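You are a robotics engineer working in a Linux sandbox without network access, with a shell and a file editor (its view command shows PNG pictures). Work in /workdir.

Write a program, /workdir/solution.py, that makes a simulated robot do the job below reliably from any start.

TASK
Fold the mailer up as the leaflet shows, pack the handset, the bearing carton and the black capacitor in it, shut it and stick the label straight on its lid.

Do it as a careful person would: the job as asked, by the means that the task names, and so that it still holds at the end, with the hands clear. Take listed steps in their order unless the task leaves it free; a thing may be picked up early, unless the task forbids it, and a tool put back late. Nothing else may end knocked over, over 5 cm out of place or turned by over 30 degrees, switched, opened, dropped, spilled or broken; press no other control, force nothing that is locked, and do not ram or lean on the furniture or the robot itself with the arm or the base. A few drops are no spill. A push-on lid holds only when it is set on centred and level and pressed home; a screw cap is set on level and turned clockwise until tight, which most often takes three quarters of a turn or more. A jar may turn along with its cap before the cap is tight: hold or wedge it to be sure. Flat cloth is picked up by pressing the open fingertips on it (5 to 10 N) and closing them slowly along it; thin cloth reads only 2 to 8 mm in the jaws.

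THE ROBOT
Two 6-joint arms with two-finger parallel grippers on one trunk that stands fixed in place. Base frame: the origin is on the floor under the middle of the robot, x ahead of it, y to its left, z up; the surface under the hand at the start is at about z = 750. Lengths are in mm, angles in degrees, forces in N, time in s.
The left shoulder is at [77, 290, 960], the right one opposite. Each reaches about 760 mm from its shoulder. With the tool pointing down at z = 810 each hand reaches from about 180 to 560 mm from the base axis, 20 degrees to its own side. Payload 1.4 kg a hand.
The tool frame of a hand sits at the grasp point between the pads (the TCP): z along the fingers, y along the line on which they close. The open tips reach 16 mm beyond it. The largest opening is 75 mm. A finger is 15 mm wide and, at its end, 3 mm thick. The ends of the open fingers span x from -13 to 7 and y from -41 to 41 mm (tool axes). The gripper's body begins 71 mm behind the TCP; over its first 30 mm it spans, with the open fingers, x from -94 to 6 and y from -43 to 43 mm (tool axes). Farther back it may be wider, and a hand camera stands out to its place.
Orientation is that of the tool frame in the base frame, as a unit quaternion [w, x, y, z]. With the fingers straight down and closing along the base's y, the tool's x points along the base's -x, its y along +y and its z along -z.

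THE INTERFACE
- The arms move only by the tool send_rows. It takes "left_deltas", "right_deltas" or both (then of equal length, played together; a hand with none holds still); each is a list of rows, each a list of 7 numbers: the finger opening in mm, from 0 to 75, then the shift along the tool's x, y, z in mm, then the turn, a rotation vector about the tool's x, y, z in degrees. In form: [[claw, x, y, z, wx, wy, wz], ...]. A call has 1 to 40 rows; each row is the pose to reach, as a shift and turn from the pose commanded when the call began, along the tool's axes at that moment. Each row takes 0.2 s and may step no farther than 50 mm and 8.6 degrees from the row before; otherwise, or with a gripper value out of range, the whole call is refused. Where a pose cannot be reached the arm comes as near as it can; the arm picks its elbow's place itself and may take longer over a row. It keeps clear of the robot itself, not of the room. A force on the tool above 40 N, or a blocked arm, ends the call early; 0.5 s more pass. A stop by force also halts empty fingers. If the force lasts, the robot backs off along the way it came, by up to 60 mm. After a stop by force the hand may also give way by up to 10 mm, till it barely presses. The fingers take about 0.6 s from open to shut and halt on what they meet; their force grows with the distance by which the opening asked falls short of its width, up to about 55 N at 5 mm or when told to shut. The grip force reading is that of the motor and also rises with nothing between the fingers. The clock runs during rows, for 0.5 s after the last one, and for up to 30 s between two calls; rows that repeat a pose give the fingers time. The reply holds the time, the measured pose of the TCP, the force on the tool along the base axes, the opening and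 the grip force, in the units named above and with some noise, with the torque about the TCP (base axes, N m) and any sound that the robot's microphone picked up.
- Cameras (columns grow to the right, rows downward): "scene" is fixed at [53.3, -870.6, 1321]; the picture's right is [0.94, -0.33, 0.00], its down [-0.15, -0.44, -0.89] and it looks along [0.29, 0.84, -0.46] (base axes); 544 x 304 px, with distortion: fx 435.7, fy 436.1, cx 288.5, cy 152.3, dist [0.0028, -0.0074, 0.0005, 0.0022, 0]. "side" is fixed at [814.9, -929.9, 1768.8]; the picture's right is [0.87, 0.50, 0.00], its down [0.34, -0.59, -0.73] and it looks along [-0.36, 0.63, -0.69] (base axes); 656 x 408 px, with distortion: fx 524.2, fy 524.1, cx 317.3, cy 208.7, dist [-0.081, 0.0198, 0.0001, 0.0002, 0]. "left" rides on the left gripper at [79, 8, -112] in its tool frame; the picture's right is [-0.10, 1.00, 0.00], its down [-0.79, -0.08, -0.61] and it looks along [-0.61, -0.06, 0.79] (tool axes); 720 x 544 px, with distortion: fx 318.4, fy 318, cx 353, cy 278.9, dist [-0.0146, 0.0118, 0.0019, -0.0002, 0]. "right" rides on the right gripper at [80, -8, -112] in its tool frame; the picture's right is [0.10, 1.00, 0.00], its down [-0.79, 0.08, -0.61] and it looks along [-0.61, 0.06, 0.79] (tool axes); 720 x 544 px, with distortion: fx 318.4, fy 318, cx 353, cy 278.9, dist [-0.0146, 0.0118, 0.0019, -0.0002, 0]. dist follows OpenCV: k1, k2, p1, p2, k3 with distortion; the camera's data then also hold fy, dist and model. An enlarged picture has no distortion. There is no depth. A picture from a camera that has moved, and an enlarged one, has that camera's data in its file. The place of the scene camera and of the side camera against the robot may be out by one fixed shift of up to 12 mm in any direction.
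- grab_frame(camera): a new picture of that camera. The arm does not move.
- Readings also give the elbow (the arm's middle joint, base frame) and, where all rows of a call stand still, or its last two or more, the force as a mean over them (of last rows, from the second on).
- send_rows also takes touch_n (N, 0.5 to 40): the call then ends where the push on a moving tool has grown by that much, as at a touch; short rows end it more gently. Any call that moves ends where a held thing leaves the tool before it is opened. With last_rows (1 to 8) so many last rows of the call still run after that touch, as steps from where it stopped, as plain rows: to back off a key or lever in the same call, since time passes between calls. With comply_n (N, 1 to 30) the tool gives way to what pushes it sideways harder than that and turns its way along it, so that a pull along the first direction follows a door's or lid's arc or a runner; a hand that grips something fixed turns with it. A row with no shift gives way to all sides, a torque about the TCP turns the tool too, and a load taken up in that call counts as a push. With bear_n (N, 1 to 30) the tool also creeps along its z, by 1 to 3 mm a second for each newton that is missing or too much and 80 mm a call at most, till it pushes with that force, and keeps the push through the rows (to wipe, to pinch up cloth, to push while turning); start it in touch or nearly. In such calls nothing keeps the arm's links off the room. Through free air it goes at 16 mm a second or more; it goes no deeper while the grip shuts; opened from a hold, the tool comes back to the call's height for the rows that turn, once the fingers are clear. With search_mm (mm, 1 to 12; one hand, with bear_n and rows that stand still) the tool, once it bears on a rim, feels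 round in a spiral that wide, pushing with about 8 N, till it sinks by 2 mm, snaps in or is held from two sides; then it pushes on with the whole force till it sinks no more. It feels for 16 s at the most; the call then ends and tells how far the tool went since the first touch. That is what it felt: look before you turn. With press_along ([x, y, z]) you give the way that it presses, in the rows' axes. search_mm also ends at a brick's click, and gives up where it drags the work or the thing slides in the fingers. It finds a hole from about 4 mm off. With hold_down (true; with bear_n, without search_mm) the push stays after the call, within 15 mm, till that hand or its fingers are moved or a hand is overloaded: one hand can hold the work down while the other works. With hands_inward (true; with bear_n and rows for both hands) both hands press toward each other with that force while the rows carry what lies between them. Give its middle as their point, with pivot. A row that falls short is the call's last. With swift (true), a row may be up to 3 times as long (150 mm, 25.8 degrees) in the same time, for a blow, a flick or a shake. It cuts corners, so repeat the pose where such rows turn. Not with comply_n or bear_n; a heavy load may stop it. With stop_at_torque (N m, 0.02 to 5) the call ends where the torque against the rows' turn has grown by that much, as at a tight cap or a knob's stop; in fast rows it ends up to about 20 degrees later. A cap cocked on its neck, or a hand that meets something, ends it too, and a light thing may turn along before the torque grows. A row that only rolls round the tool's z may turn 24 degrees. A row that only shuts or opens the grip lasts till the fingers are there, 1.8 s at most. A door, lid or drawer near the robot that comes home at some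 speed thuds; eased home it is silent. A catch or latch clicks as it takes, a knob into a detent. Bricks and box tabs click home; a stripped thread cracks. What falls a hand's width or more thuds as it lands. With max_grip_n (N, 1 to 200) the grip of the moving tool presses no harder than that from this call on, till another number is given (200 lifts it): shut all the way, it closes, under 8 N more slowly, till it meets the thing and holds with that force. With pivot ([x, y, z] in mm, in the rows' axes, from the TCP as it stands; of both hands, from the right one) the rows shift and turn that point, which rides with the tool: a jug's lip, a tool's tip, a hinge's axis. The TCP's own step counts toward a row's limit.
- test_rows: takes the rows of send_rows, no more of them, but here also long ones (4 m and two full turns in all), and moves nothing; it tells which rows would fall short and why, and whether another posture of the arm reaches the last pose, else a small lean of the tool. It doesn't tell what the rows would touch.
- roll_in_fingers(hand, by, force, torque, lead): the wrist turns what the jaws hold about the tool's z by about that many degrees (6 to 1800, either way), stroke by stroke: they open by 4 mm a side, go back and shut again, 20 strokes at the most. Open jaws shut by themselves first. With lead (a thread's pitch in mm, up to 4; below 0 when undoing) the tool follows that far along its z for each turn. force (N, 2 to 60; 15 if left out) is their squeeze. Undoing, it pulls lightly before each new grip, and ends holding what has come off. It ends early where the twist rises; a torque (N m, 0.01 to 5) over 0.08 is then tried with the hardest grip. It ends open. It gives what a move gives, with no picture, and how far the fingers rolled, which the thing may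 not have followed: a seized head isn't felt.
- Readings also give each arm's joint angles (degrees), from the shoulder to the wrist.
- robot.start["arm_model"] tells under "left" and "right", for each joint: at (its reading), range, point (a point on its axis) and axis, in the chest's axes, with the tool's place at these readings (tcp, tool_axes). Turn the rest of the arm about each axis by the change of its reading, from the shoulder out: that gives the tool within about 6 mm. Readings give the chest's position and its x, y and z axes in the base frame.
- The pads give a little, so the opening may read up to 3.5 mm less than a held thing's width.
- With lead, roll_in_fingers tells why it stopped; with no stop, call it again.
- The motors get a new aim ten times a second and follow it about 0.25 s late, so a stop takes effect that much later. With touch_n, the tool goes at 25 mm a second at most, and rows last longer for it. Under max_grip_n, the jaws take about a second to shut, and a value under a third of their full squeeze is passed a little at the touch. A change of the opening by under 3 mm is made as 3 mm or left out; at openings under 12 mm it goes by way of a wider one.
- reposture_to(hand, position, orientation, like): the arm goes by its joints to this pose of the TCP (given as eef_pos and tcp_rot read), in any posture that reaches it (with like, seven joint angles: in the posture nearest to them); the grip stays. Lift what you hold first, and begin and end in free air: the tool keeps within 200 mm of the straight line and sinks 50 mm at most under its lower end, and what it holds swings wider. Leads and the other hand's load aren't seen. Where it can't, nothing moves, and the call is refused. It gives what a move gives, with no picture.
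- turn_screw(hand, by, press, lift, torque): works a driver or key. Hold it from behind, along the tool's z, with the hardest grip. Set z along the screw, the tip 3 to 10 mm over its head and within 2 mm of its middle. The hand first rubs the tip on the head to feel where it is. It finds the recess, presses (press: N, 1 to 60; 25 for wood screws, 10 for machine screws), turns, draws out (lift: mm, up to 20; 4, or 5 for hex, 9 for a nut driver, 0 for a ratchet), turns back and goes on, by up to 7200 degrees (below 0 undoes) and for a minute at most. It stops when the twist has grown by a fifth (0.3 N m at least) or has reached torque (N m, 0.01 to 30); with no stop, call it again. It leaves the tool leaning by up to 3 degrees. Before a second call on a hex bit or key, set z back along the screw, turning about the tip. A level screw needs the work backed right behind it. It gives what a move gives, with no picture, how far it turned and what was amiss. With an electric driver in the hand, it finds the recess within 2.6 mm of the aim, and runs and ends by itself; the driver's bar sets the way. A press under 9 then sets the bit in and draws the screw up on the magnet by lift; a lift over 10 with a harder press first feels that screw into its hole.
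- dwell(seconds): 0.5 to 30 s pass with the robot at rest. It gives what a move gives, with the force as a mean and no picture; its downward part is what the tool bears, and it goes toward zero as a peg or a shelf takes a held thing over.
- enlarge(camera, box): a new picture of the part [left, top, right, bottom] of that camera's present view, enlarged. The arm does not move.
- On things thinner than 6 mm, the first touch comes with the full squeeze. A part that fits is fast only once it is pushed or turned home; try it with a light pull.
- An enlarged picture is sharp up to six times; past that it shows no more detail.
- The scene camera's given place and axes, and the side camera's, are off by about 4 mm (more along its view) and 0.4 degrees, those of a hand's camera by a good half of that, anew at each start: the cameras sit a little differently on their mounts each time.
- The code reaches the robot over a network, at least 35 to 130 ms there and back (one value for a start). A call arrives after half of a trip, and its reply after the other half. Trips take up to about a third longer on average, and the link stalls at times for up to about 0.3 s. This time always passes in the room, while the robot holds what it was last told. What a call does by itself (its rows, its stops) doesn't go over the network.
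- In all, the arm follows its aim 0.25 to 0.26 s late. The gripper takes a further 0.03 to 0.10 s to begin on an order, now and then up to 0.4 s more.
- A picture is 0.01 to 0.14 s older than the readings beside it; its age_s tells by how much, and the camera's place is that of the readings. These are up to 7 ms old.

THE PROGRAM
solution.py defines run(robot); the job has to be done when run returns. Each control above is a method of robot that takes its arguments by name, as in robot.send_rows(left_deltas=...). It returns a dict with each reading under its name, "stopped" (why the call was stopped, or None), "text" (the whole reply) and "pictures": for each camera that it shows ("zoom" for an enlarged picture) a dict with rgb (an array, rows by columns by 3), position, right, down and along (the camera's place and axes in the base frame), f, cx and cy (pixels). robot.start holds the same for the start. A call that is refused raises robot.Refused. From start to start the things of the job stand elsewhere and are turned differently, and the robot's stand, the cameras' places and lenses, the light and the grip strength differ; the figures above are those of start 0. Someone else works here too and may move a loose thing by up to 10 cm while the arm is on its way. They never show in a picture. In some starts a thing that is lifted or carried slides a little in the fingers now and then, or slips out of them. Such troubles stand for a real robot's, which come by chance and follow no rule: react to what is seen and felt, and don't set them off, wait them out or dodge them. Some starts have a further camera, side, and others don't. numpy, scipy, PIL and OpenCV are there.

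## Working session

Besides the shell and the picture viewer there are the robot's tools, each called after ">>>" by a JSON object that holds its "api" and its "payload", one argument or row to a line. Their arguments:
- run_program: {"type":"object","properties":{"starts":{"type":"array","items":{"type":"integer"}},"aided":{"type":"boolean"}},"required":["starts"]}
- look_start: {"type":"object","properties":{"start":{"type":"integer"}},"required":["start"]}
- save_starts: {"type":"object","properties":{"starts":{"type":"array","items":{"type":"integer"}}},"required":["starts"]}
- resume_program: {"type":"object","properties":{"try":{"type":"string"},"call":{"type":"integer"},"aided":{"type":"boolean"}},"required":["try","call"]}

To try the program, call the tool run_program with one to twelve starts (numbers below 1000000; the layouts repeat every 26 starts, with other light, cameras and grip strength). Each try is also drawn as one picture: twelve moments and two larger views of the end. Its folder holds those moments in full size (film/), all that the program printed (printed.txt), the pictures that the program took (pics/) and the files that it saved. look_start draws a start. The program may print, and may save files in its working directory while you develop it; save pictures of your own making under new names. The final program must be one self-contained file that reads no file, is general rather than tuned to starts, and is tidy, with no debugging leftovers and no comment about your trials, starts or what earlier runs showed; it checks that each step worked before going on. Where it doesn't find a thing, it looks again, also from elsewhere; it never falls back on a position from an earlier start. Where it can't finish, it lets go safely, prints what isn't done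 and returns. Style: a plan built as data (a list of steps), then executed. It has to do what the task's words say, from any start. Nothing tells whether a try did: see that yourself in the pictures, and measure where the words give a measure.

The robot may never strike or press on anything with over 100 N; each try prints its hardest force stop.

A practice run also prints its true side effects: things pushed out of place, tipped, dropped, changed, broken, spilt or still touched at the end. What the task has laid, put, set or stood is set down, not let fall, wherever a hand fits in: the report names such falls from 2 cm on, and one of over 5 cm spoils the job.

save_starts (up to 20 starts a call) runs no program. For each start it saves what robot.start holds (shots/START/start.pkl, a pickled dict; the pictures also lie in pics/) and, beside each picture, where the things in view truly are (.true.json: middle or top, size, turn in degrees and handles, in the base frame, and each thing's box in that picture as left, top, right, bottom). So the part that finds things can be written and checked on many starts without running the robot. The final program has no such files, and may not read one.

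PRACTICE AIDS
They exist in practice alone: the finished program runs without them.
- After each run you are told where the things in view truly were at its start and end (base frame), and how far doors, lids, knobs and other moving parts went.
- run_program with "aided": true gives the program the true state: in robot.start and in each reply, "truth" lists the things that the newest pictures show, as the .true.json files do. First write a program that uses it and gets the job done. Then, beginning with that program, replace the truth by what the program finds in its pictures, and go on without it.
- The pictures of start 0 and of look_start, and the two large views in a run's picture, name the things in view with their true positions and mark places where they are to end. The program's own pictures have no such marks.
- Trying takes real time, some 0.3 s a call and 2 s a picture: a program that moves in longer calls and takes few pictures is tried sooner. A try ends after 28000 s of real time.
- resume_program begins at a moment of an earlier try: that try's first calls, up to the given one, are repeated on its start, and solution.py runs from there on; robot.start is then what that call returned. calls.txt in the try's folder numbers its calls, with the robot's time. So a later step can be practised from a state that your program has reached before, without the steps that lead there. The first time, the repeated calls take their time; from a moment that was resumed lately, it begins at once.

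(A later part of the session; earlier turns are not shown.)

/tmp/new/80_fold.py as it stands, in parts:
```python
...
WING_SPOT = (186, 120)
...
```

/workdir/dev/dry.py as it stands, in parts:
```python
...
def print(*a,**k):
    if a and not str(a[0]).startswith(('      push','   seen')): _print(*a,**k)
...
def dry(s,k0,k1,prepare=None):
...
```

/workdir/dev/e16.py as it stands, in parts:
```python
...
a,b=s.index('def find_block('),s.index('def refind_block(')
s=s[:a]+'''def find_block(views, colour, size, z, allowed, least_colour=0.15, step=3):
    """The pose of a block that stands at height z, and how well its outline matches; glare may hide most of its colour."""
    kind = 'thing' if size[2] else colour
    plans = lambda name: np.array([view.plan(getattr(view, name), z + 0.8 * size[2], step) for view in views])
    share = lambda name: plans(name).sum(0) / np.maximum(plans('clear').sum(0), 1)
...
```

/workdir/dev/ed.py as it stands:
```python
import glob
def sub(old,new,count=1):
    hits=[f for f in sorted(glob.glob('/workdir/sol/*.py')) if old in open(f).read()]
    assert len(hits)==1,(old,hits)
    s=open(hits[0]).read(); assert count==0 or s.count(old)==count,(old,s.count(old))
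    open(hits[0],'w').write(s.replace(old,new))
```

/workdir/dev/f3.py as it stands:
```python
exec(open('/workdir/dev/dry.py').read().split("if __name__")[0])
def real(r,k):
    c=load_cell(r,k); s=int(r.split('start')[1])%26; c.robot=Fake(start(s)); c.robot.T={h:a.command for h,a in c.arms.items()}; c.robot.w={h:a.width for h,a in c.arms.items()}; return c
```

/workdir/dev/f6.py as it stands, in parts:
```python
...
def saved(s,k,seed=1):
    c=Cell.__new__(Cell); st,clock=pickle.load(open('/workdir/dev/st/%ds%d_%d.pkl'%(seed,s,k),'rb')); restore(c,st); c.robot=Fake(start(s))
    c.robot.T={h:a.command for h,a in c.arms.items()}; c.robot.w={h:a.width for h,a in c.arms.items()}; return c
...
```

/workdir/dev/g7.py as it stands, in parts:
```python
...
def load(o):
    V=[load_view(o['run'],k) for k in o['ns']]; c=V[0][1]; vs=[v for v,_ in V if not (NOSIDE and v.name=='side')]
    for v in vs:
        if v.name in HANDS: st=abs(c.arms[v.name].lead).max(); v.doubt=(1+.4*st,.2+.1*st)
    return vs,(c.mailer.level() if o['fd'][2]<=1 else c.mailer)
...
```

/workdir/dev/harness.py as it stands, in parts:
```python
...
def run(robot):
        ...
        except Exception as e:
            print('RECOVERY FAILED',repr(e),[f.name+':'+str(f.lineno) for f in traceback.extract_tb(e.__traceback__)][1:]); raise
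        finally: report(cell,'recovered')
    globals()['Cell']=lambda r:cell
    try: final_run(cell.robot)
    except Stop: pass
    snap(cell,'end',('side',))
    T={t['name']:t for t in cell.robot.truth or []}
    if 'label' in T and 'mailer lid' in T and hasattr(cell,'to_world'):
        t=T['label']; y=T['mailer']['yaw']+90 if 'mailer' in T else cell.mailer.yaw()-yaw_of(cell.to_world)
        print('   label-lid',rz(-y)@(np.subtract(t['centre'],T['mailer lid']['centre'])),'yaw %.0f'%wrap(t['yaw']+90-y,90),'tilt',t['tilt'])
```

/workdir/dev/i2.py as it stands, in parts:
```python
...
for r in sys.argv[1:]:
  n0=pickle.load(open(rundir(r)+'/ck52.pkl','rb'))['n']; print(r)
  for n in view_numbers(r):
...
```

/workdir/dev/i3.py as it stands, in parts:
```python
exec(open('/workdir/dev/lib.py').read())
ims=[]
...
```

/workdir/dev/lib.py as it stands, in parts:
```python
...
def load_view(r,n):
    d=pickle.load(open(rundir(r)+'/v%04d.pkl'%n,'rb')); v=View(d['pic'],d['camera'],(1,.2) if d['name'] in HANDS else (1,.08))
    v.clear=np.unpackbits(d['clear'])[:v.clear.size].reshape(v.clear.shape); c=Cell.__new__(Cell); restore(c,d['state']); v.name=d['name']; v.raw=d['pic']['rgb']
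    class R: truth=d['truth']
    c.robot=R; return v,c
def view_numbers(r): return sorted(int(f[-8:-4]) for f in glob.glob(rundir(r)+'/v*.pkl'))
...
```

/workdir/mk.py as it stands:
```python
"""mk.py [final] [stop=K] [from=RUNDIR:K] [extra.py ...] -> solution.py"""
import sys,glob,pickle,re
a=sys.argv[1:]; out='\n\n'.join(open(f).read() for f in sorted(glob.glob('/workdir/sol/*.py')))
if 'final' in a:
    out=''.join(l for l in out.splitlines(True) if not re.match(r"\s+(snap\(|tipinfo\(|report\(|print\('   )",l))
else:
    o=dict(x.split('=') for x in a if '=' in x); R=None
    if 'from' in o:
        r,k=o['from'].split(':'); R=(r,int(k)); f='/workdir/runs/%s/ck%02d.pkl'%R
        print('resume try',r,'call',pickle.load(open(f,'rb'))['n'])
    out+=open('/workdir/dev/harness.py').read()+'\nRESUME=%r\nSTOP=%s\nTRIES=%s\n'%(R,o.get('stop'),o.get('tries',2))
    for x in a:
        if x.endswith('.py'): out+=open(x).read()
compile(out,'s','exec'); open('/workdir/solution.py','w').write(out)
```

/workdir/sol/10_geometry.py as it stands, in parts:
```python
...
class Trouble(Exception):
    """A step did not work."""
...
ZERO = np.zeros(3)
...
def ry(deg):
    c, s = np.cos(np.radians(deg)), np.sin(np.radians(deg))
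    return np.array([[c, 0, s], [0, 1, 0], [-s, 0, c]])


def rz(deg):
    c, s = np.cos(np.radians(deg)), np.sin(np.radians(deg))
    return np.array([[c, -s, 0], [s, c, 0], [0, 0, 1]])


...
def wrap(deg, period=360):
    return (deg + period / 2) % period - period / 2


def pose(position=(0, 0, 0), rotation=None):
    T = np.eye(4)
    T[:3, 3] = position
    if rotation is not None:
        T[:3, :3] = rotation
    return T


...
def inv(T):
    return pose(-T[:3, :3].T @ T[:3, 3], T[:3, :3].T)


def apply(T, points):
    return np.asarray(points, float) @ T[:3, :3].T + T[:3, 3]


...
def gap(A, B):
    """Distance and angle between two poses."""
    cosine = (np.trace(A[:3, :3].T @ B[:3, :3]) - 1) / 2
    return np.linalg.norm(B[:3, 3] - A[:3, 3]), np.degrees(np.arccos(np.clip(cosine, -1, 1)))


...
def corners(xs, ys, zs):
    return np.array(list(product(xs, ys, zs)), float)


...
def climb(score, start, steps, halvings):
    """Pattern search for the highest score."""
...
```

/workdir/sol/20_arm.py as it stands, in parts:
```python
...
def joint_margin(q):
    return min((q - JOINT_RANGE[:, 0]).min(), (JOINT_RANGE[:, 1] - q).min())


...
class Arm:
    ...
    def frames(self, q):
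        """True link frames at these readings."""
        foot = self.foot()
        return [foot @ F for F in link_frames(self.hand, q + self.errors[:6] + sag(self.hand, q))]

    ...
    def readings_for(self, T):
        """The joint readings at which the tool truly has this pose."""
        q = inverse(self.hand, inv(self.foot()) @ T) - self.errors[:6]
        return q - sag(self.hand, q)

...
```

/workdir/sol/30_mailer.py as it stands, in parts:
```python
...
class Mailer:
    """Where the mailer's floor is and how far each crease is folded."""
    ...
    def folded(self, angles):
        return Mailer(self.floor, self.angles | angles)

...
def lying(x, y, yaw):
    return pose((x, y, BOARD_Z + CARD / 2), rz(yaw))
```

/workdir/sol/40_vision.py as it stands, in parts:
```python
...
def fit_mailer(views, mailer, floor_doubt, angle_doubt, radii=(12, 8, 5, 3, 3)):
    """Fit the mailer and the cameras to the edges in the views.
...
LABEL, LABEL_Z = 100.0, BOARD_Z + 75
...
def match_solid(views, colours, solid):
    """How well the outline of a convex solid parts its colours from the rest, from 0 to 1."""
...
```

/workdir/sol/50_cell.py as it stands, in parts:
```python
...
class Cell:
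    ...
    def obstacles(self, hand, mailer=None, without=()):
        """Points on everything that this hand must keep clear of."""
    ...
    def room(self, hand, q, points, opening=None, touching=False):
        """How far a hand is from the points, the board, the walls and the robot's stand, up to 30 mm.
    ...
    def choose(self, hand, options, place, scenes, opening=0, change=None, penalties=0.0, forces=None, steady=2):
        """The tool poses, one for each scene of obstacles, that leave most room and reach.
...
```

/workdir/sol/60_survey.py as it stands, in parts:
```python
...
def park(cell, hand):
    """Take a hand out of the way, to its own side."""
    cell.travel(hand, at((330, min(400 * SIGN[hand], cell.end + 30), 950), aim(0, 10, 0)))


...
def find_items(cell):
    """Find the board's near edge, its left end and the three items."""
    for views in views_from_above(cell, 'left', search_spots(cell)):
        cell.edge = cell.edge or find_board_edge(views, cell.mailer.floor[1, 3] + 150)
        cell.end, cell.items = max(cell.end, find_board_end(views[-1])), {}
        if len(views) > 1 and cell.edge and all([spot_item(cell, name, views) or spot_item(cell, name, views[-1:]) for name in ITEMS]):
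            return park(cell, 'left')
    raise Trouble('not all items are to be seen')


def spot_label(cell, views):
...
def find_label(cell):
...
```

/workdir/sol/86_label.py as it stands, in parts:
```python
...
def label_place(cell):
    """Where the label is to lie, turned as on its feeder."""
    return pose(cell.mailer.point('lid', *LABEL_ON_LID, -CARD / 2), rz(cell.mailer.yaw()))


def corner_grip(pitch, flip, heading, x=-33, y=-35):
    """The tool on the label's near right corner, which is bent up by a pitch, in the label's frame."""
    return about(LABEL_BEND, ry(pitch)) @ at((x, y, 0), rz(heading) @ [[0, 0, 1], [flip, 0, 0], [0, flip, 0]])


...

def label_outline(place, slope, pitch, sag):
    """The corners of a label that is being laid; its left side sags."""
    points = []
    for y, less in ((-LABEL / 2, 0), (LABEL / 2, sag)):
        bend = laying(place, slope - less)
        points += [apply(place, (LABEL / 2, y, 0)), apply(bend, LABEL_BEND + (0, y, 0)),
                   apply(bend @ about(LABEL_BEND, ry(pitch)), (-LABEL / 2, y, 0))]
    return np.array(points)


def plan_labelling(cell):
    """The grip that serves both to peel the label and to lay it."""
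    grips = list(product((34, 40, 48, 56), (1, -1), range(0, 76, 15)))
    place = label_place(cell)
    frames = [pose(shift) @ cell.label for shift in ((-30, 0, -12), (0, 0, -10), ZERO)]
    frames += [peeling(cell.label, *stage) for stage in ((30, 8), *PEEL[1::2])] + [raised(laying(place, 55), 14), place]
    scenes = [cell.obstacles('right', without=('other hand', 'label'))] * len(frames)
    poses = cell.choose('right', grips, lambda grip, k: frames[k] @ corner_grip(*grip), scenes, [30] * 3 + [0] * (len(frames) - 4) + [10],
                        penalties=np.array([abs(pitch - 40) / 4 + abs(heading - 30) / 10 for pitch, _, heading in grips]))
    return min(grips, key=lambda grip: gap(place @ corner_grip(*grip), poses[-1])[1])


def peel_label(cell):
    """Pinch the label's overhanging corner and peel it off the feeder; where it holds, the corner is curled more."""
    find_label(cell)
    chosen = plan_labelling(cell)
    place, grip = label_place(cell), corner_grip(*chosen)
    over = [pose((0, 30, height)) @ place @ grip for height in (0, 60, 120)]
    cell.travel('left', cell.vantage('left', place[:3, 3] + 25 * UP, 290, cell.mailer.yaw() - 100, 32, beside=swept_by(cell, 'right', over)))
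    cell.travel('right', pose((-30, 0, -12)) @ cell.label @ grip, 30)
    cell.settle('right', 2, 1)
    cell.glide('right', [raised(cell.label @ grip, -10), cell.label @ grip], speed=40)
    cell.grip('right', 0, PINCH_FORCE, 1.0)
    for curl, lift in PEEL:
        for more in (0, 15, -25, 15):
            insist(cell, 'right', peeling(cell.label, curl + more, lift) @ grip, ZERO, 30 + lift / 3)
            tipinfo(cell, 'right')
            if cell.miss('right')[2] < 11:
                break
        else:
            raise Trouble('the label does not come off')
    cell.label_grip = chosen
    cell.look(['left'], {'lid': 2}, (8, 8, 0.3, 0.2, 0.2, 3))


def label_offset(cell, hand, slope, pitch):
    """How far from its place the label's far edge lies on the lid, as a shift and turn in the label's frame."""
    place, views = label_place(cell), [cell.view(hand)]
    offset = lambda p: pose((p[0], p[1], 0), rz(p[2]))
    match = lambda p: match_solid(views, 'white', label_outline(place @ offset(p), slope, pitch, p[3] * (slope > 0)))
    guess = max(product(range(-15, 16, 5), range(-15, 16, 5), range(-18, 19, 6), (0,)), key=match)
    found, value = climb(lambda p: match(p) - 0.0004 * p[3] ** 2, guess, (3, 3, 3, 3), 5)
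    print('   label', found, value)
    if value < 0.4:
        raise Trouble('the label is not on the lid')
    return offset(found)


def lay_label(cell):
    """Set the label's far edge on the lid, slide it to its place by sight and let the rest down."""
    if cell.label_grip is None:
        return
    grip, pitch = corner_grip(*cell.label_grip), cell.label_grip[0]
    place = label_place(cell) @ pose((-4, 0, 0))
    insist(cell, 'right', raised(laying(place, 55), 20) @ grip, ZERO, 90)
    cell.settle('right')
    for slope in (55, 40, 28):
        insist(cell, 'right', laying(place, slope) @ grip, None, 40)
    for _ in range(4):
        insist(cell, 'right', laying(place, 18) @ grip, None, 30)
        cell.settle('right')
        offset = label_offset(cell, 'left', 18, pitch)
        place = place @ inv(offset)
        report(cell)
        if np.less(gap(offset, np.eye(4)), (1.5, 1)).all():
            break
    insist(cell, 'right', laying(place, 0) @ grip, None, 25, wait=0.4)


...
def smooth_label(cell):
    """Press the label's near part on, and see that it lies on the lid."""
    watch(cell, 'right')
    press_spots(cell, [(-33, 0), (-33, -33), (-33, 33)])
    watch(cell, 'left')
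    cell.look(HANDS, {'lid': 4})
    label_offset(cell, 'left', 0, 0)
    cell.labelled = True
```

View /workdir/dev/m.png

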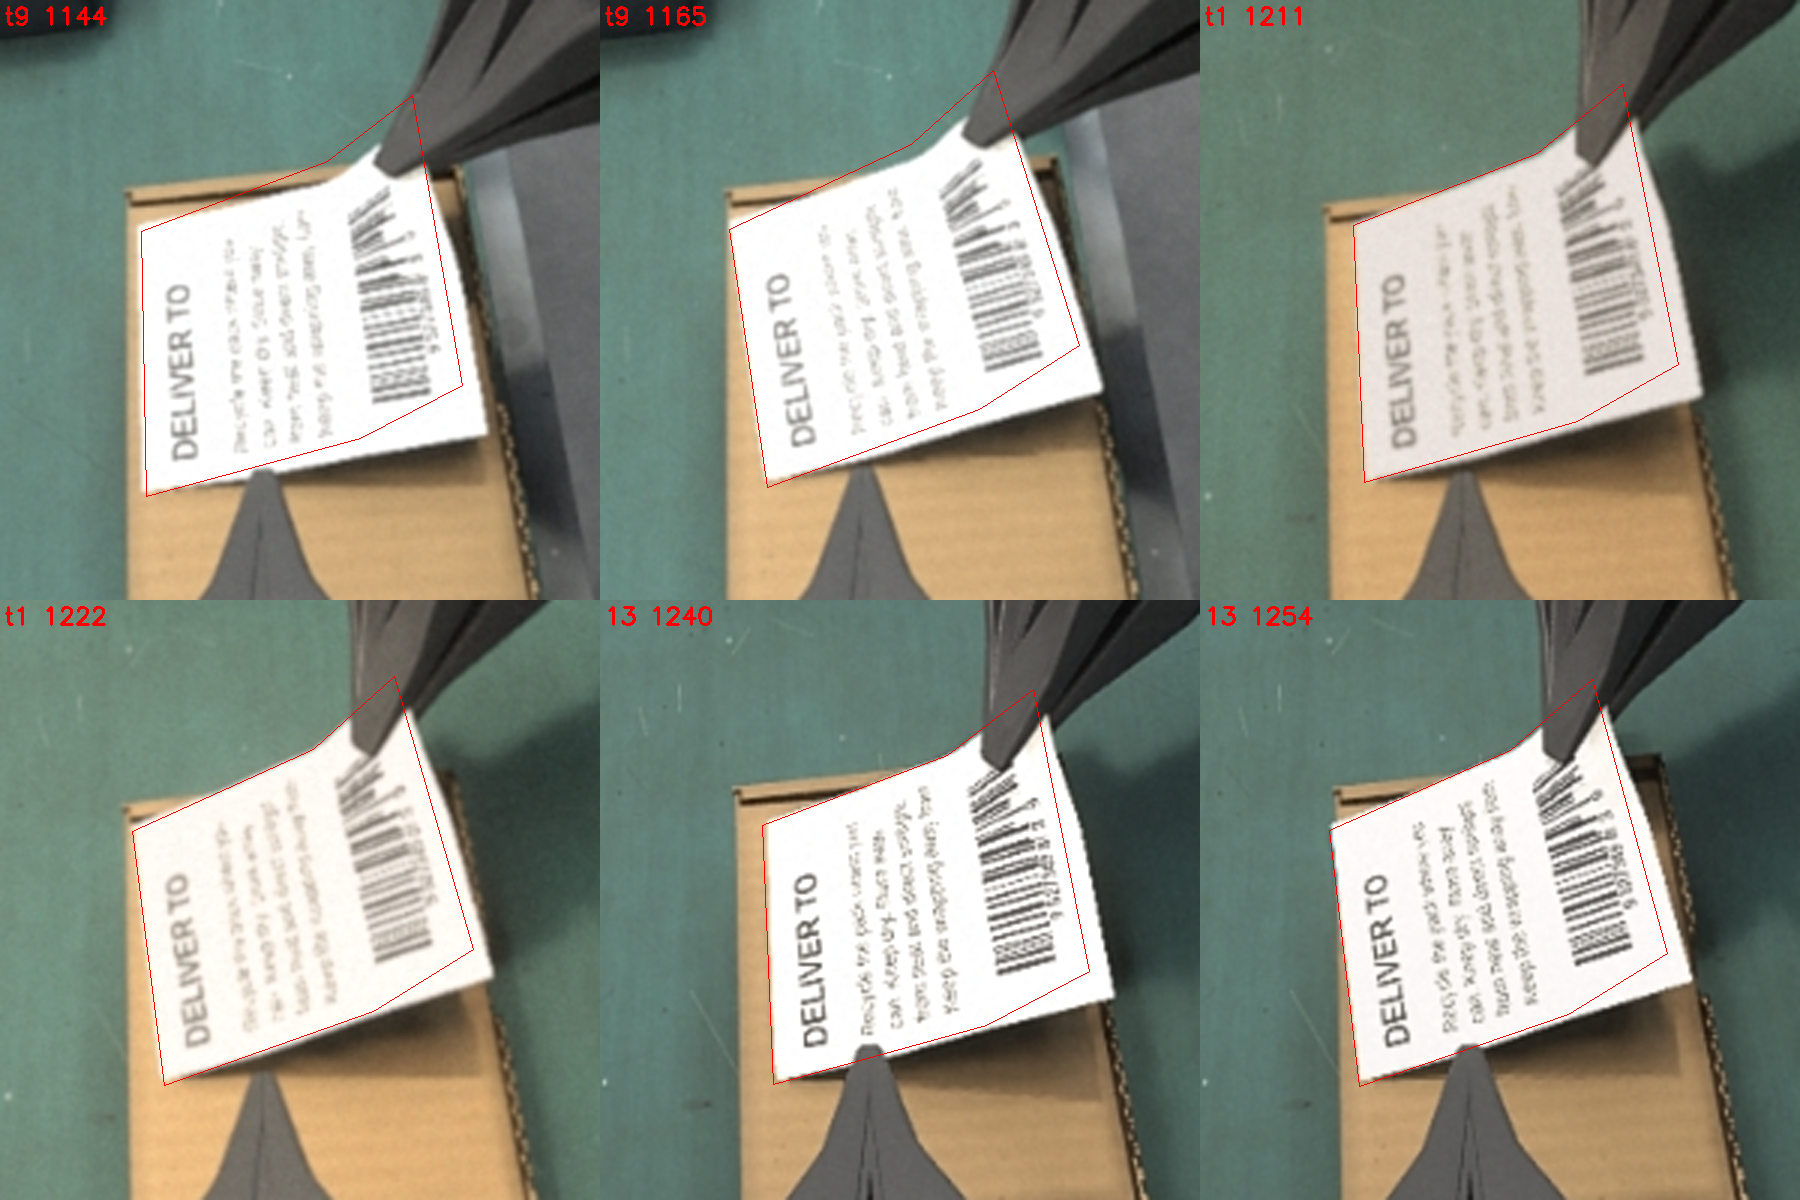

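```bash
cd /workdir && cat > dev/e28.py <<'EOF'
import sys; sys.path.insert(0,'/workdir/dev')
from ed import sub
s=open('/workdir/sol/86_label.py').read()
i=s.index('def label_outline('); j=s.index('def plan_labelling(')
s=s[:i]+s[j:]
i=s.index('def label_offset('); j=s.index("    print('   label', found")
s=s[:i]+'''def label_offset(cell, slope=0, depth=LABEL):
    """How far from its place the label lies, as a shift and turn, judged by its part from the far edge to a depth."""
    place, view = label_place(cell), cell.view('left')
    view.doubt = (4, 1)
    fit_mailer([view], cell.mailer, np.full(6, 1e-3), {})
    part = apply(pose((LABEL / 2, 0, 0), ry(slope)), corners((-depth, 0), (-LABEL / 2, LABEL / 2), (0,)))
    offset = lambda p: pose((p[0], p[1], 0), rz(p[2]))
    match = lambda p: match_solid([view], ['white'], apply(place @ offset(p), part))
    found, value = climb(match, max(product(range(-16, 17, 4), range(-16, 17, 4), range(-20, 21, 5)), key=match), (2, 2, 2), 5)
'''+s[j:]
open('/workdir/sol/86_label.py','w').write(s)
sub("    if value < 0.4:\n        raise Trouble('the label is not on the lid')","    if value < 0.33:\n        raise Trouble('the label is not on the lid')")
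sub("label_offset(cell, 'left', 18, pitch)","label_offset(cell, 14, 25)")
sub("label_offset(cell, 'left', 0, 0)","label_offset(cell)")
sub("""    grip, pitch = corner_grip(*cell.label_grip), cell.label_grip[0]
    place = label_place(cell) @ pose((-4, 0, 0))""","""    grip, place = cell.label_grip, label_place(cell) @ pose((-3, 0, 0))""")
sub("""    poses = cell.choose('right', grips, lambda grip, k: frames[k] @ corner_grip(*grip), scenes, [30] * 3 + [0] * (len(frames) - 4) + [10],
                        penalties=np.array([abs(pitch - 40) / 4 + abs(heading - 30) / 10 for pitch, _, heading in grips]))
    return min(grips, key=lambda grip: gap(place @ corner_grip(*grip), poses[-1])[1])
""","""    poses = cell.choose('right', grips, lambda grip, k: frames[k] @ corner_grip(*grip), scenes, [30] * 3 + [0] * (len(frames) - 4) + [10],
                        penalties=np.array([abs(pitch - 40) / 4 + abs(heading - 30) / 10 for pitch, _, heading in grips]), forces=ZERO)
    return inv(place) @ poses[-1]
""")
sub("""    find_label(cell)
    chosen = plan_labelling(cell)
    place, grip = label_place(cell), corner_grip(*chosen)
""","""    park(cell, 'left')
    find_label(cell)
    place, grip = label_place(cell), plan_labelling(cell)
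""")
sub("cell.label_grip = chosen","cell.label_grip = grip")
EOF
python3 dev/e28.py; cat > dev/i4.py <<'EOF'
exec(open('/workdir/dev/lib.py').read())
for d in sorted(glob.glob('/workdir/runs/0[78]*_start*')):
  r=d.split('/')[-1]
  if not os.path.exists(d+'/ck53.pkl') or not os.path.exists(d+'/ck52.pkl'): continue
  n0,n1=(pickle.load(open(d+'/ck%d.pkl'%k,'rb'))['n'] for k in (52,53)); L=[n for n in view_numbers(r) if n>n0]
  L=[n for n in L if load_view(r,n)[0].name=='left']
  for n in [n for n in L if n<=n1]+L[-1:]:
    v,c=load_view(r,n); T={t['name']:t for t in c.robot.truth}; c.view=lambda h:v
    if 'label' in T and 'mailer' in T and 'mailer lid' in T:
        t=T['label']; y=T['mailer']['yaw']+90; e=rz(-y)@np.subtract(t['centre'],T['mailer lid']['centre'])
        print(r,n,'true',e[:2]+(0,19),'%.0f'%wrap(t['yaw']-y,90),end=' '); t0=time.time()
        try: label_offset(c,*((14,25) if n<=n1 else ()))
        except Trouble as e: print(e)
EOF
OMP_NUM_THREADS=1 python3 dev/i4.py
```

```text
081_start0 1215 true [-3.3 -0.1] 0    label [-4.2  0.6  0.2] 0.6110171
081_start0 1222 true [ 3.8 -2.9] 1    label [ 2.1 -2.8  1. ] 0.61153084
081_start0 1229 true [ 2.9 -5.9] 0    label [ 0.6 -5.5  0.5] 0.6139178
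081_start0 1236 true [ 2.8 -4.9] 2    label [ 2.4 -4.   2.6] 0.6042199
081_start1 1211 true [-3.5 -7.9] 1    label [-3.9 -4.9  1.5] 0.57419235
081_start1 1216 true [ 1.6 -5. ] 3    label [ 1.1 -3.   3. ] 0.5795617
081_start1 1219 true [ 0.5 -8. ] 3    label [ 0.  -5.1  3.2] 0.57937866
081_start1 1222 true [  0.5 -10. ] 5    label [ 0.8 -8.2  4.6] 0.5626578
081_start13 1240 true [-3.3 -0.9] 1    label [-4.4  0.6  0.1] 0.5872991
081_start13 1247 true [6.7 1.9] 2    label [7.1 3.1 1. ] 0.5950278
081_start13 1254 true [ 4.6 -4.1] 5    label [ 5.  -3.2  5.1] 0.5918948
081_start5 1118 true [-1.7 -5.1] 0    label [-4.  -0.9  0. ] 0.53807414
081_start5 1125 true [ 3.2 -3.9] 1    label [ 0.8 -3.9  1.2] 0.61201715
081_start9 1144 true [ 1.7 -0. ] 0    label [2.4 1.6 0.5] 0.58722353
081_start9 1151 true [ 3.6 -6.1] 8    label [ 3.9 -4.9  9. ] 0.58739436
081_start9 1158 true [ 5.6 -6.1] 6    label [ 5.4 -5.   6.5] 0.5836065
081_start9 1165 true [ 0.5 -7. ] 6    label [ 0.8 -6.   6.9] 0.57216126
```

```bash
cd /workdir && cat dev/dryall.sh; cat dev/f7.py | head -30; ls dev/*dry* ; cat dev/f6.py 2>/dev/null | head -120
```

```text
# dryall.sh seed first last
export OMP_NUM_THREADS=1 SEED=$1
python3 /workdir/dev/dry.py $2 $3 $(seq 0 2 25) > /workdir/dev/dryA.txt 2>&1 &
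python3 /workdir/dev/dry.py $2 $3 $(seq 1 2 25) > /workdir/dev/dryB.txt 2>&1
wait; cat /workdir/dev/dryA.txt /workdir/dev/dryB.txt | cut -c1-260
exec(open('/workdir/dev/f6.py').read().split("if __name__")[0])
VERBOSE=True
k0,k1=map(int,sys.argv[1:3])
for s in map(int,sys.argv[3:]):
    print('--',s); dry(s,k0,k1)
dev/dry.py
dev/dry2.py
dev/dryA.txt
dev/dryB.txt
dev/dry_a.txt
dev/dry_rest.txt
dev/dryall.sh
exec(open('/workdir/dev/f3.py').read())
def saved(s,k,seed=1):
    c=Cell.__new__(Cell); st,clock=pickle.load(open('/workdir/dev/st/%ds%d_%d.pkl'%(seed,s,k),'rb')); restore(c,st); c.robot=Fake(start(s))
    c.robot.T={h:a.command for h,a in c.arms.items()}; c.robot.w={h:a.width for h,a in c.arms.items()}; return c
if __name__=='__main__':
  for s in map(int,sys.argv[1:]):
    c=saved(s,13); states=stages(c.mailer,'front',overfold(87)); a=c.arms['left']; print(s,c.mailer.floor[:3,3],c.mailer.yaw(),c.mailer.angles['back'],c.mailer.angles['front'])
    later=thinned(np.vstack([c.obstacles('left',st) for st in states]))
    for p in ((26,76),(26,82),(26,95),(26,110)):
        R=[]
        for r in leaning(c,(34,45,51,57,63),15):
            T=standing(floor_points(c,p)[0],r); q=a.readings_for(T)
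            if joint_margin(q)>8 and joint_margin(q+a.lead_for(T,-18*UP))>4:
                rm=c.room('left',q,later,0,True)
                if rm>3: R.append((rm,T,apply(inv(c.mailer.floor),apply(forward('left',q+a.lead_for(T,-18*UP)),WRIST))))
        R.sort(key=lambda r:-r[0]); print(p,' | '.join('%s r%.0f %s'%(describe(T),rm,w.round()) for rm,T,w in R[:7]))
```

```bash
cd /workdir && cat dev/dry.py dev/f3.py
```

```text
# dry.py first_step last_step layouts...   kinematic dry run without physics or pictures
exec(open('/workdir/dev/lib.py').read())
_layout,_P=pickle.load(open('/workdir/dev/sph9.pkl','rb'))
_X=np.array([(x,sg*y,z,r) for (l,kind),(x,y,z,r) in zip(_layout,_P) for sg in ((1,-1) if kind else (0,))]); _L=np.array([l if l<6 or sg>0 else 7 for l,kind in _layout for sg in ((1,-1) if kind else (0,))])
def arm_gap(P,w):
    C=[]
    for h in HANDS:
        F=list(link_frames(h,inverse(h,P[h]))); sg=SIGN[h]; M=np.diag([1,sg,1,1.]); A=np.array([f@M for f in F+[F[5]@pose((0,sg*w[h]/2,0)),F[5]@pose((0,-sg*w[h]/2,0))]])
        C.append(np.einsum('sij,sj->si',A[_L,:3],np.c_[_X[:,:3],np.ones(len(_X))]))
    return (np.linalg.norm(C[0][:,None]-C[1],axis=2)-_X[:,3][:,None]-_X[:,3]).min()
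class Fake:
    Refused=KeyError
    n=0; clock=0; truth=None
    def __init__(s,st): s.start=st; s.T={h:rpose(st,h) for h in HANDS}; s.w={h:75 for h in HANDS}
    def reply(s):
        r={'stopped':None,'text':'','heard':'click'}
        for h in HANDS:
            q=Rotation.from_matrix(s.T[h][:3,:3]).as_quat(); r[h+'_eef_pos']=s.T[h][:3,3]; r[h+'_tcp_rot']=q[[3,0,1,2]]; r[h+'_gripper_width']=s.w[h]; r[h+'_ft_force']=[0,0,0]
        return r
    def test_rows(s,**k):
        n=len(next(iter(k.values())))
        for i in range(n):
            P={h:s.T[h]@pose(k[h+'_deltas'][i][1:4],turn(k[h+'_deltas'][i][4:7])) if h+'_deltas' in k else s.T[h] for h in HANDS}
            w={h:k[h+'_deltas'][i][0] if h+'_deltas' in k else s.w[h] for h in HANDS}
            if arm_gap(P,w)<0: s.refusals+=1; return {'text':'falls short: row %d: the arm would meet the other arm'%(i+1)}
        return {'text':'every row'}
    refusals=0
    def dwell(s,seconds): s.clock+=seconds; return s.reply()
    def send_rows(s,**k):
        s.n+=1
        for h in HANDS:
            if h+'_deltas' in k:
                rows=k[h+'_deltas']; P=[np.eye(4)]+[pose(d[1:4],turn(d[4:7])) for d in rows]
                g=np.array([gap(a,b) for a,b in zip(P,P[1:])]); assert (g.max(0)<(50,8.6)).all(),g
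                s.T[h]=s.T[h]@P[-1]; n=len(rows)
                s.w[h]=rows[-1][0] or (1.5 if k.get('max_grip_n',0)>=15 or s.w[h]==1.5 else 0)
        s.clock+=.2*n+.7
        return s.reply()
def fake_cell(s):
    T=things(s); c=Cell(Fake(start(s))); M=T['mailer']; c.mailer=Mailer(lying(*M['centre'][:2],M['yaw']+90)); L=T['label']['centre']
    c.label=pose(L); c.edge=L[0]-178.; c.end=L[1]+760.; c.unseen=np.zeros((0,3))
    c.items={n:pose((*T[n]['centre'][:2],BOARD_Z),rz(T[n]['yaw']+(90 if n=='handset' else 0))) for n in ITEMS}
    if SEED:
        f=sorted(glob.glob('/workdir/runs/07[67]_start*/ck03.pkl')); A=pickle.load(open(f[RNG.integers(len(f))],'rb'))['state']['arms']
        for h in HANDS: c.arms[h].errors=A[h]['errors']
        c.mailer=c.mailer.moved(pose((*RNG.normal(0,4,2),0))); c.edge+=RNG.normal(0,3); c.end-=RNG.uniform(0,25)
    for h in ('right','left'): park(c,h)
    return c
SEED=int(os.environ.get('SEED',0)); RNG=np.random.default_rng(SEED)
def look(s,cams,ad=None,floor_doubt=FLAT_ON_BOARD):
    if not SEED: return
    import inspect
    who=inspect.stack()[1].function; m=s.mailer; N=RNG.normal
    if who=='approach': return
    amp={'look_at_flat_blank':(2.5,1),'raise_back_wall':(5,2.5),'raise_front_wall':(3,1.5),'roll_side':(2,1),'shift_box':(2.5,1.5),'release_box':(2,1),'carry_blank':(3,1.5)}.get(who,(.7,.3))
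    d=N(0,amp[0],2); a=N(0,amp[1])
    if who=='raise_back_wall': d+=(7,0); a+=3.5
    m=m.moved(pose((*d,0))@about(m.floor[:3,3],rz(a)))
    if who=='tip_blank': m=m.moved(about((s.edge,0,BOARD_Z),ry(N(0,2))))
    if who=='carry_blank': m=m.folded({'front':m.angles['front']+N(-2,2.5)})
    if who=='raise_back_wall': m=m.folded({'back':86+N(0,2),'lid':abs(4+N(0,2)),'left wing':abs(N(8,6))})
    if who=='fold_over':
        p=[n for n in ad if ad[n]==14][0]; m=m.folded({p:m.angles[p]+N(-1.5,2)})
        if p=='left back ear': m=m.folded({'back':m.angles['back']-abs(N(0,6))})
    s.mailer=m
Cell.look=look
snap=tipinfo=report=lab=lambda *a,**k:0
Cell.view=lambda s,c:None
refind_block=lambda v,size,T,*a:(T,1)
match_solid=lambda *a:1
spot_item=spot_label=lambda *a,**k:True
label_offset=lambda *a:np.eye(4)
_lib=look_into_box
def look_into_box(c,n):
    import inspect
    _lib(c,n)
_aside=set_aside
def set_aside(c,n,*a):
    p=c.items[n][:2,3]; _aside(c,n,*a); print('    aside',n,bool(a),p,c.items[n][:2,3],round(yaw_of(c.items[n])))
_print=print
def print(*a,**k):
    if a and not str(a[0]).startswith(('      push','   seen')): _print(*a,**k)
_grip=Cell.grip
def grip(s,hand,opening,force=200,wait=0.6):
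    w=_grip(s,hand,opening,force,wait)
    if force==ITEM_GRIP: return ITEMS[min(s.items,key=lambda n:np.linalg.norm(s.items[n][:3,3]-s.arms[hand].tip()))][0][1]-1
    return max(w,1.5)
Cell.grip=grip
_note=Cell.note
def note(s,r):
    _note(s,r)
    for a in s.arms.values():
        if getattr(a,'goal',None) is not None: a.joints=a.goal
    return r
Cell.note=note
Cell.miss=lambda s,h:np.zeros(3)
def describe(T,M=None):
    z=T[:3,2]; lean=np.degrees(np.arccos(-z[2])); hd=np.degrees(np.arctan2(z[1],z[0])) if lean>1 else 0
    return 'h%.0f l%.0f s%.0f'%(hd,lean,yaw_of(pose(rotation=aim(hd,lean,0).T@T[:3,:3]))*-1)
_choose=Cell.choose; SHOTS=[]
def choose(s,hand,options,place,scenes,opening=0,change=None,penalties=0.,forces=None,steady=2):
    k=dict(change=change,penalties=penalties,forces=forces,steady=steady)
    a=s.arms[hand]; O=np.broadcast_to(opening,len(scenes))
    try: P=_choose(s,hand,options,place,scenes,opening,**k)
    except Trouble:
        if VERBOSE:
            pen=np.broadcast_to(k.get('penalties',0.),(len(scenes),len(options)))
            for j,c in enumerate(scenes):
                Ts=[T for i,o in enumerate(options) if np.isfinite(pen[j,i]) for T in [place(o,j)] if T is not None]
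                R=[(s.room(hand,q,c,O[j],True),joint_margin(q),T) for T in Ts for q in [a.readings_for(T)] if joint_margin(q)>3]; R.sort(key=lambda r:-r[0])
                print('      scene',j,'allowed',len(Ts),'reach',len(R),'room',sum(r[0]>3 for r in R),['%s r%.0f m%.0f'%(describe(r[2]),r[0],r[1]) for r in R[:4]])
        raise
    if VERBOSE:
        print('    ',hand[0],' | '.join('%s r%.0f m%.0f'%(describe(T),s.room(hand,a.readings_for(T),c,o,True),joint_margin(a.readings_for(T))) for T,c,o in zip(P,scenes,O)))
    SHOTS.append([(hand,T,c,o) for T,c,o in zip(P,scenes,O)])
    return P
Cell.choose=choose
def draw(c,hand,T,cloud,opening,eye=(-500,-600,600),centre=None,W=500,f=1100):
    a=c.arms[hand]; centre=c.mailer.floor[:3,3]+(0,0,70) if centre is None else centre; z=-unit(eye); x=unit(np.cross(z,UP)); C=pose(centre+eye,np.array([x,np.cross(z,x),z]).T)
    v=View.__new__(View); v.camera=C; v.focal=np.array([f,f]); v.centre=np.array([W/2,W*.4]); v.lens=np.zeros(5); im=np.full((int(W*.8),W,3),255,np.uint8)
    for P,col in ((SHELF,(200,200,200)),(cloud,(40,110,190)),(spaced((c.edge,-500,762),(c.edge,500,762),4),(0,160,0))):
        for u in v.project(P): cv2.circle(im,(int(u[0]),int(u[1])),1,col,-1)
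    for part in a.shape(opening).parts: cv2.polylines(im,[cv2.convexHull(v.project(apply(T,part)).astype(np.int32))],True,(0,0,0),1)
    cv2.polylines(im,[v.project(np.array([F[:3,3] for F in a.frames(a.readings_for(T))[:5]])).astype(np.int32)],False,(200,0,0),2)
    return im
VERBOSE=False
FLAT=[(st[0].__name__,*st) for S in PLAN for st in S.steps]
def dry(s,k0,k1,prepare=None):
    global RNG; RNG=np.random.default_rng([SEED,s,k0])
    t=time.time(); os.makedirs('/workdir/dev/st',exist_ok=True)
    if k0>3:
        f='/workdir/dev/st/'+str(SEED)+'s%d_%d.pkl'%(s,k0)
        if not os.path.exists(f): print(s,'no state'); return
        c=Cell.__new__(Cell); st,clock=pickle.load(open(f,'rb')); restore(c,st); c.robot=Fake(start(s)); c.robot.clock=clock
        c.robot.T={h:a.command for h,a in c.arms.items()}; c.robot.w={h:a.width for h,a in c.arms.items()}
    else: c=fake_cell(s)
    if prepare: prepare(c)
    for k,(what,action,*args) in list(enumerate(FLAT))[k0:k1+1]:
        if VERBOSE: print('  ',k,what)
        try: action(c,*args)
        except Trouble as e:
            print(s,'FAILED',k,what,e,[f.name for f in traceback.extract_tb(e.__traceback__)][1:],c.mailer.floor[:2,3],round(c.mailer.yaw()),flush=True)
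            for f in glob.glob('/workdir/dev/st/'+str(SEED)+'s%d_*.pkl'%s):
                if int(f[:-4].split('_')[-1])>k: os.remove(f)
            return c
        pickle.dump((state_of(c),c.robot.clock),open('/workdir/dev/st/'+str(SEED)+'s%d_%d.pkl'%(s,k+1),'wb'))
    print(s,'ok t%.0f cpu %.0f refusals %d'%(c.robot.clock,time.time()-t,c.robot.refusals),c.mailer.floor[:3,3],round(c.mailer.yaw()),flush=True); return c
if __name__=='__main__':
    L=[int(a) for a in sys.argv[3:]] or range(26); VERBOSE=len(L)<4
    for s in L: dry(s,int(sys.argv[1]),int(sys.argv[2]))
exec(open('/workdir/dev/dry.py').read().split("if __name__")[0])
def real(r,k):
    c=load_cell(r,k); s=int(r.split('start')[1])%26; c.robot=Fake(start(s)); c.robot.T={h:a.command for h,a in c.arms.items()}; c.robot.w={h:a.width for h,a in c.arms.items()}; return c
```

```bash
cd /workdir && cat >> dev/dry.py <<'EOF'
EOF
python3 - <<'EOF'
s=open('/workdir/dev/dry.py').read()
s=s.replace("_print=print\n","""_bs=back_swing
def back_swing(c,m,a,end,*r):
    import inspect
    try: return _bs(c,m,a,end,*r)
    except Trouble:
        if inspect.stack()[2].function=='first_way': print('    no back swing to',end)
        raise
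_print=print
""",1)
open('/workdir/dev/dry.py','w').write(s)
EOF
timeout 3000 bash dev/dryall.sh 3 3 56
```

```text
Still running in the background as job /tmp/bash_jobs.1000/8010e2cb0391 (pid 19981).
```

```bash
cat /tmp/bash_jobs.1000/8010e2cb0391/stdout | grep -v aside
```

```text
0 ok t798 cpu 71 refusals 0 [417.8 -22.8 762.8] 2
2 ok t837 cpu 68 refusals 0 [428.1   8.8 762.8] -1
4 ok t787 cpu 70 refusals 0 [422.8  -0.3 762.8] 2
6 ok t834 cpu 67 refusals 0 [424.4  -4.1 762.8] 1
8 ok t864 cpu 76 refusals 0 [424.5  31.1 762.8] 3
10 ok t839 cpu 75 refusals 0 [428.5 -15.9 762.8] -2
12 ok t817 cpu 69 refusals 0 [425.2 -50.2 762.8] 4
14 ok t796 cpu 74 refusals 0 [421.2   3.8 762.8] 2
16 ok t801 cpu 74 refusals 0 [430.2  25.3 762.8] -1
18 ok t836 cpu 75 refusals 0 [427.1  -2.7 762.8] -2
20 ok t875 cpu 75 refusals 0 [418.1 -56.9 762.8] -3
22 ok t832 cpu 65 refusals 0 [421.2   1.4 762.8] -1
24 ok t791 cpu 63 refusals 0 [427.9  -3.9 762.8] 1
1 ok t823 cpu 71 refusals 0 [424.2  27.2 762.8] 0
3 ok t810 cpu 67 refusals 0 [424.    2.2 762.8] 2
5 ok t805 cpu 73 refusals 0 [430.8 -48.8 762.8] -5
7 ok t828 cpu 71 refusals 0 [428.7 -17.4 762.8] 2
9 ok t813 cpu 66 refusals 0 [438.   -2.1 762.8] 1
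    no back swing to 160
    no back swing to 156
11 ok t846 cpu 69 refusals 0 [428.1  -3.4 762.8] 1
13 ok t872 cpu 73 refusals 0 [428.3   3.3 762.8] -2
15 ok t825 cpu 75 refusals 0 [423.3  -5.6 762.8] 0
17 ok t830 cpu 76 refusals 0 [431.6  -3.1 762.8] 3
19 ok t814 cpu 76 refusals 0 [426.4 -16.5 762.8] -2
21 ok t829 cpu 73 refusals 0 [421.9  -0.4 762.8] -2
23 ok t823 cpu 76 refusals 0 [430.    1.  762.8] 0
25 ok t793 cpu 66 refusals 0 [424.3   4.4 762.8] 0
```

```bash
cd /workdir && SEED=3 OMP_NUM_THREADS=1 python3 dev/dry.py 12 12 11 | cut -c1-260; SEED=3 OMP_NUM_THREADS=1 python3 dev/dry.py 12 12 10 0 | cut -c1-420; grep -n "11 ok" -B8 dev/dryB.txt | grep aside
```

```text
   12 raise_back_wall
      scene 0 allowed 32 reach 14 room 14 ['h-58 l60 s23 r28 m43', 'h-68 l64 s25 r28 m32', 'h-78 l68 s26 r28 m22', 'h-87 l72 s27 r28 m16']
      scene 1 allowed 32 reach 20 room 20 ['h-52 l68 s9 r28 m35', 'h-62 l70 s10 r28 m32', 'h-72 l72 s11 r28 m22', 'h-82 l73 s11 r28 m15']
      scene 2 allowed 32 reach 25 room 25 ['h-48 l78 s-4 r28 m16', 'h-58 l77 s-4 r28 m23', 'h-68 l77 s-4 r28 m22', 'h-78 l76 s-5 r28 m15']
      scene 3 allowed 32 reach 24 room 24 ['h-84 l76 s-20 r28 m12', 'h-42 l69 s-16 r28 m9', 'h-50 l66 s-19 r28 m15', 'h-59 l64 s-21 r28 m23']
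      scene 4 allowed 32 reach 17 room 17 ['h-81 l78 s-36 r28 m11', 'h-53 l72 s-35 r28 m4', 'h-60 l67 s-38 r28 m12', 'h-67 l62 s-41 r28 m22']
      scene 5 allowed 32 reach 11 room 11 ['h-63 l66 s-49 r28 m10', 'h-69 l59 s-52 r28 m20', 'h-75 l53 s-55 r28 m9', 'h-71 l72 s-47 r28 m14']
      scene 6 allowed 32 reach 8 room 8 ['h-65 l62 s-62 r28 m9', 'h-69 l55 s-65 r28 m9', 'h-69 l75 s-55 r28 m5', 'h-74 l68 s-58 r28 m11']
      scene 7 allowed 32 reach 4 room 4 ['h-64 l59 s-75 r28 m6', 'h-71 l70 s-67 r28 m6', 'h-53 l49 s-88 r26 m7', 'h-76 l83 s-62 r10 m7']
      scene 8 allowed 32 reach 0 room 0 []
    no back swing to 160
      scene 0 allowed 32 reach 14 room 14 ['h-58 l60 s23 r28 m43', 'h-68 l64 s25 r28 m32', 'h-78 l68 s26 r28 m22', 'h-87 l72 s27 r28 m16']
      scene 1 allowed 32 reach 20 room 20 ['h-52 l68 s9 r28 m35', 'h-62 l70 s10 r28 m32', 'h-72 l72 s11 r28 m22', 'h-82 l73 s11 r28 m15']
      scene 2 allowed 32 reach 25 room 25 ['h-48 l78 s-4 r28 m16', 'h-58 l77 s-4 r28 m23', 'h-68 l77 s-4 r28 m22', 'h-78 l76 s-5 r28 m15']
      scene 3 allowed 32 reach 24 room 24 ['h-84 l76 s-20 r28 m12', 'h-42 l69 s-16 r28 m9', 'h-50 l66 s-19 r28 m15', 'h-59 l64 s-21 r28 m23']
      scene 4 allowed 32 reach 17 room 17 ['h-81 l78 s-36 r28 m11', 'h-53 l72 s-35 r28 m4', 'h-60 l67 s-38 r28 m12', 'h-67 l62 s-41 r28 m22']
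      scene 5 allowed 32 reach 13 room 13 ['h-58 l71 s-45 r28 m3', 'h-64 l65 s-48 r28 m12', 'h-70 l59 s-51 r28 m21', 'h-76 l52 s-54 r28 m9']
      scene 6 allowed 32 reach 8 room 8 ['h-66 l62 s-60 r28 m11', 'h-70 l54 s-63 r28 m9', 'h-69 l74 s-53 r28 m7', 'h-75 l67 s-56 r28 m11']
      scene 7 allowed 32 reach 5 room 5 ['h-65 l57 s-72 r28 m9', 'h-72 l69 s-64 r28 m9', 'h-54 l55 s-78 r27 m4', 'h-55 l48 s-84 r26 m9']
      scene 8 allowed 32 reach 0 room 0 []
    no back swing to 156
     l h-92 l63 s29 r28 m14 | h-84 l64 s12 r28 m25 | h-77 l66 s-5 r28 m25 | h-71 l70 s-21 r28 m25 | h-67 l75 s-36 r28 m12 | h-71 l72 s-47 r28 m14 | h-74 l68 s-58 r28 m11 | h-71 l70 s-67 r28 m6
11 ok t160 cpu 1 refusals 0 [440.   51.3 762.8] 8
   12 raise_back_wall
     l h-86 l72 s27 r28 m20 | h-81 l73 s11 r28 m24 | h-77 l76 s-5 r28 m27 | h-73 l79 s-20 r28 m26 | h-79 l78 s-36 r28 m22 | h-77 l79 s-45 r26 m15 | h-82 l73 s-55 r28 m17 | h-79 l74 s-64 r28 m11 | h-80 l66 s-74 r25 m11
10 ok t209 cpu 1 refusals 0 [431.8 -43.5 762.8] 7
   12 raise_back_wall
     l h-89 l72 s27 r28 m17 | h-84 l73 s11 r28 m19 | h-80 l76 s-5 r28 m22 | h-76 l79 s-20 r26 m24 | h-82 l78 s-36 r20 m20 | h-87 l72 s-46 r28 m20 | h-85 l73 s-55 r28 m22 | h-82 l74 s-64 r22 m16 | h-80 l76 s-73 r17 m12
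0 ok t136 cpu 1 refusals 0 [442.7 -28.5 762.8] 4
6-    aside handset True [429. 160.] [320. 265.] 90
9-    aside handset True [429. 310.] [470. 355.] 90
```

```bash
cd /workdir && cat > dev/i5.py <<'EOF'
exec(open('/workdir/dev/f6.py').read().split("if __name__")[0])
c=saved(11,12,3); c.items={}; c.label=None; a=c.arms['left']; a.errors=a.errors*0
for y in (-50,0,50,90):
  for x in (410,425,440):
    out=[]
    for yaw in (-8,0,8):
        m=Mailer(lying(x,y,yaw),c.mailer.angles).folded({'back':160}); R=[]
        for hd in range(-155,-74,10):
            for b in range(-30,61,10):
                T=m.folded({'left wing':b}).poses['left wing']@pose((*WING_SPOT,0),rz(hd)@[[0,0,1],[-1,0,0],[0,-1,0]]); q=a.readings_for(T)
                if joint_margin(q)>0 and c.room('left',q,c.obstacles('left',m,('other hand','left wing')),5,True)>3: R.append((round(joint_margin(q)),hd,b))
        out.append(sorted(R)[::-1][:3])
    print(x,y,*out)
EOF
OMP_NUM_THREADS=1 python3 dev/i5.py
```

```text
410 -50 [(10, -115, -10), (9, -125, -20), (9, -135, -30)] [(14, -95, -10), (9, -105, -20), (9, -145, -30)] [(12, -145, -30), (11, -105, -30), (9, -95, -20)]
425 -50 [(14, -115, -10), (11, -125, -20), (11, -145, -30)] [(15, -95, -10), (11, -125, -30), (11, -145, -30)] [(14, -145, -30), (13, -95, -20), (12, -105, -30)]
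440 -50 [(16, -115, -10), (12, -135, -20), (11, -145, -20)] [(14, -95, -10), (13, -115, -20), (13, -135, -30)] [(16, -145, -30), (14, -115, -30), (13, -95, -20)]
410 0 [(5, -115, -10), (3, -125, -10), (3, -125, -20)] [(6, -105, -10), (3, -115, -20), (3, -125, -30)] [(3, -105, -30), (2, -115, -30), (2, -145, -30)]
425 0 [(6, -125, -10), (4, -115, -10), (4, -135, -20)] [(10, -105, -10), (6, -115, -20), (5, -125, -30)] [(5, -115, -30), (4, -105, -20), (4, -145, -30)]
440 0 [(10, -125, -10), (8, -135, -20), (6, -145, -30)] [(10, -105, -10), (6, -135, -30), (5, -115, -10)] [(9, -115, -30), (8, -95, -10), (8, -105, -20)]
410 50 [(6, -115, 0), (1, -125, -10)] [(0, -115, -10)] []
425 50 [(7, -115, 0), (1, -125, -10), (1, -135, -10)] [(3, -115, -10)] [(1, -105, -10)]
440 50 [(8, -115, 0), (4, -135, -10), (2, -145, -20)] [(6, -115, -10), (3, -125, -20), (2, -135, -30)] [(4, -105, -10), (1, -115, -20), (1, -125, -30)]
410 90 [(3, -125, 0)] [] []
425 90 [(5, -125, 0), (1, -135, -10)] [(0, -115, 0)] []
440 90 [(6, -125, 0), (2, -135, -10), (0, -145, -20)] [(2, -115, 0), (2, -125, -10)] []
```

```bash
cd /workdir && python3 - <<'EOF'
import sys; sys.path.insert(0,'/workdir/dev')
from ed import sub
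sub("range(-135, -104, 10), range(-30, 41, 10),","range(-135, -94, 5), range(-30, 41, 5),")
EOF
SEED=3 OMP_NUM_THREADS=1 python3 dev/dry.py 9 13 11 2 6 12 20 0 | cut -c1-260; python3 mk.py tries=3
```

```text
11 ok t194 cpu 12 refusals 0 [437.   53.9 762.8] 4
2 ok t203 cpu 13 refusals 0 [447.1  48.9 762.8] -3
6 ok t166 cpu 13 refusals 0 [439.4  37.5 762.8] 2
12 ok t221 cpu 15 refusals 0 [446.9 -62.1 762.8] 3
20 ok t221 cpu 13 refusals 0 [442.1 -68.2 762.8] 0
0 ok t177 cpu 15 refusals 0 [436.7 -38.1 762.8] 1
```

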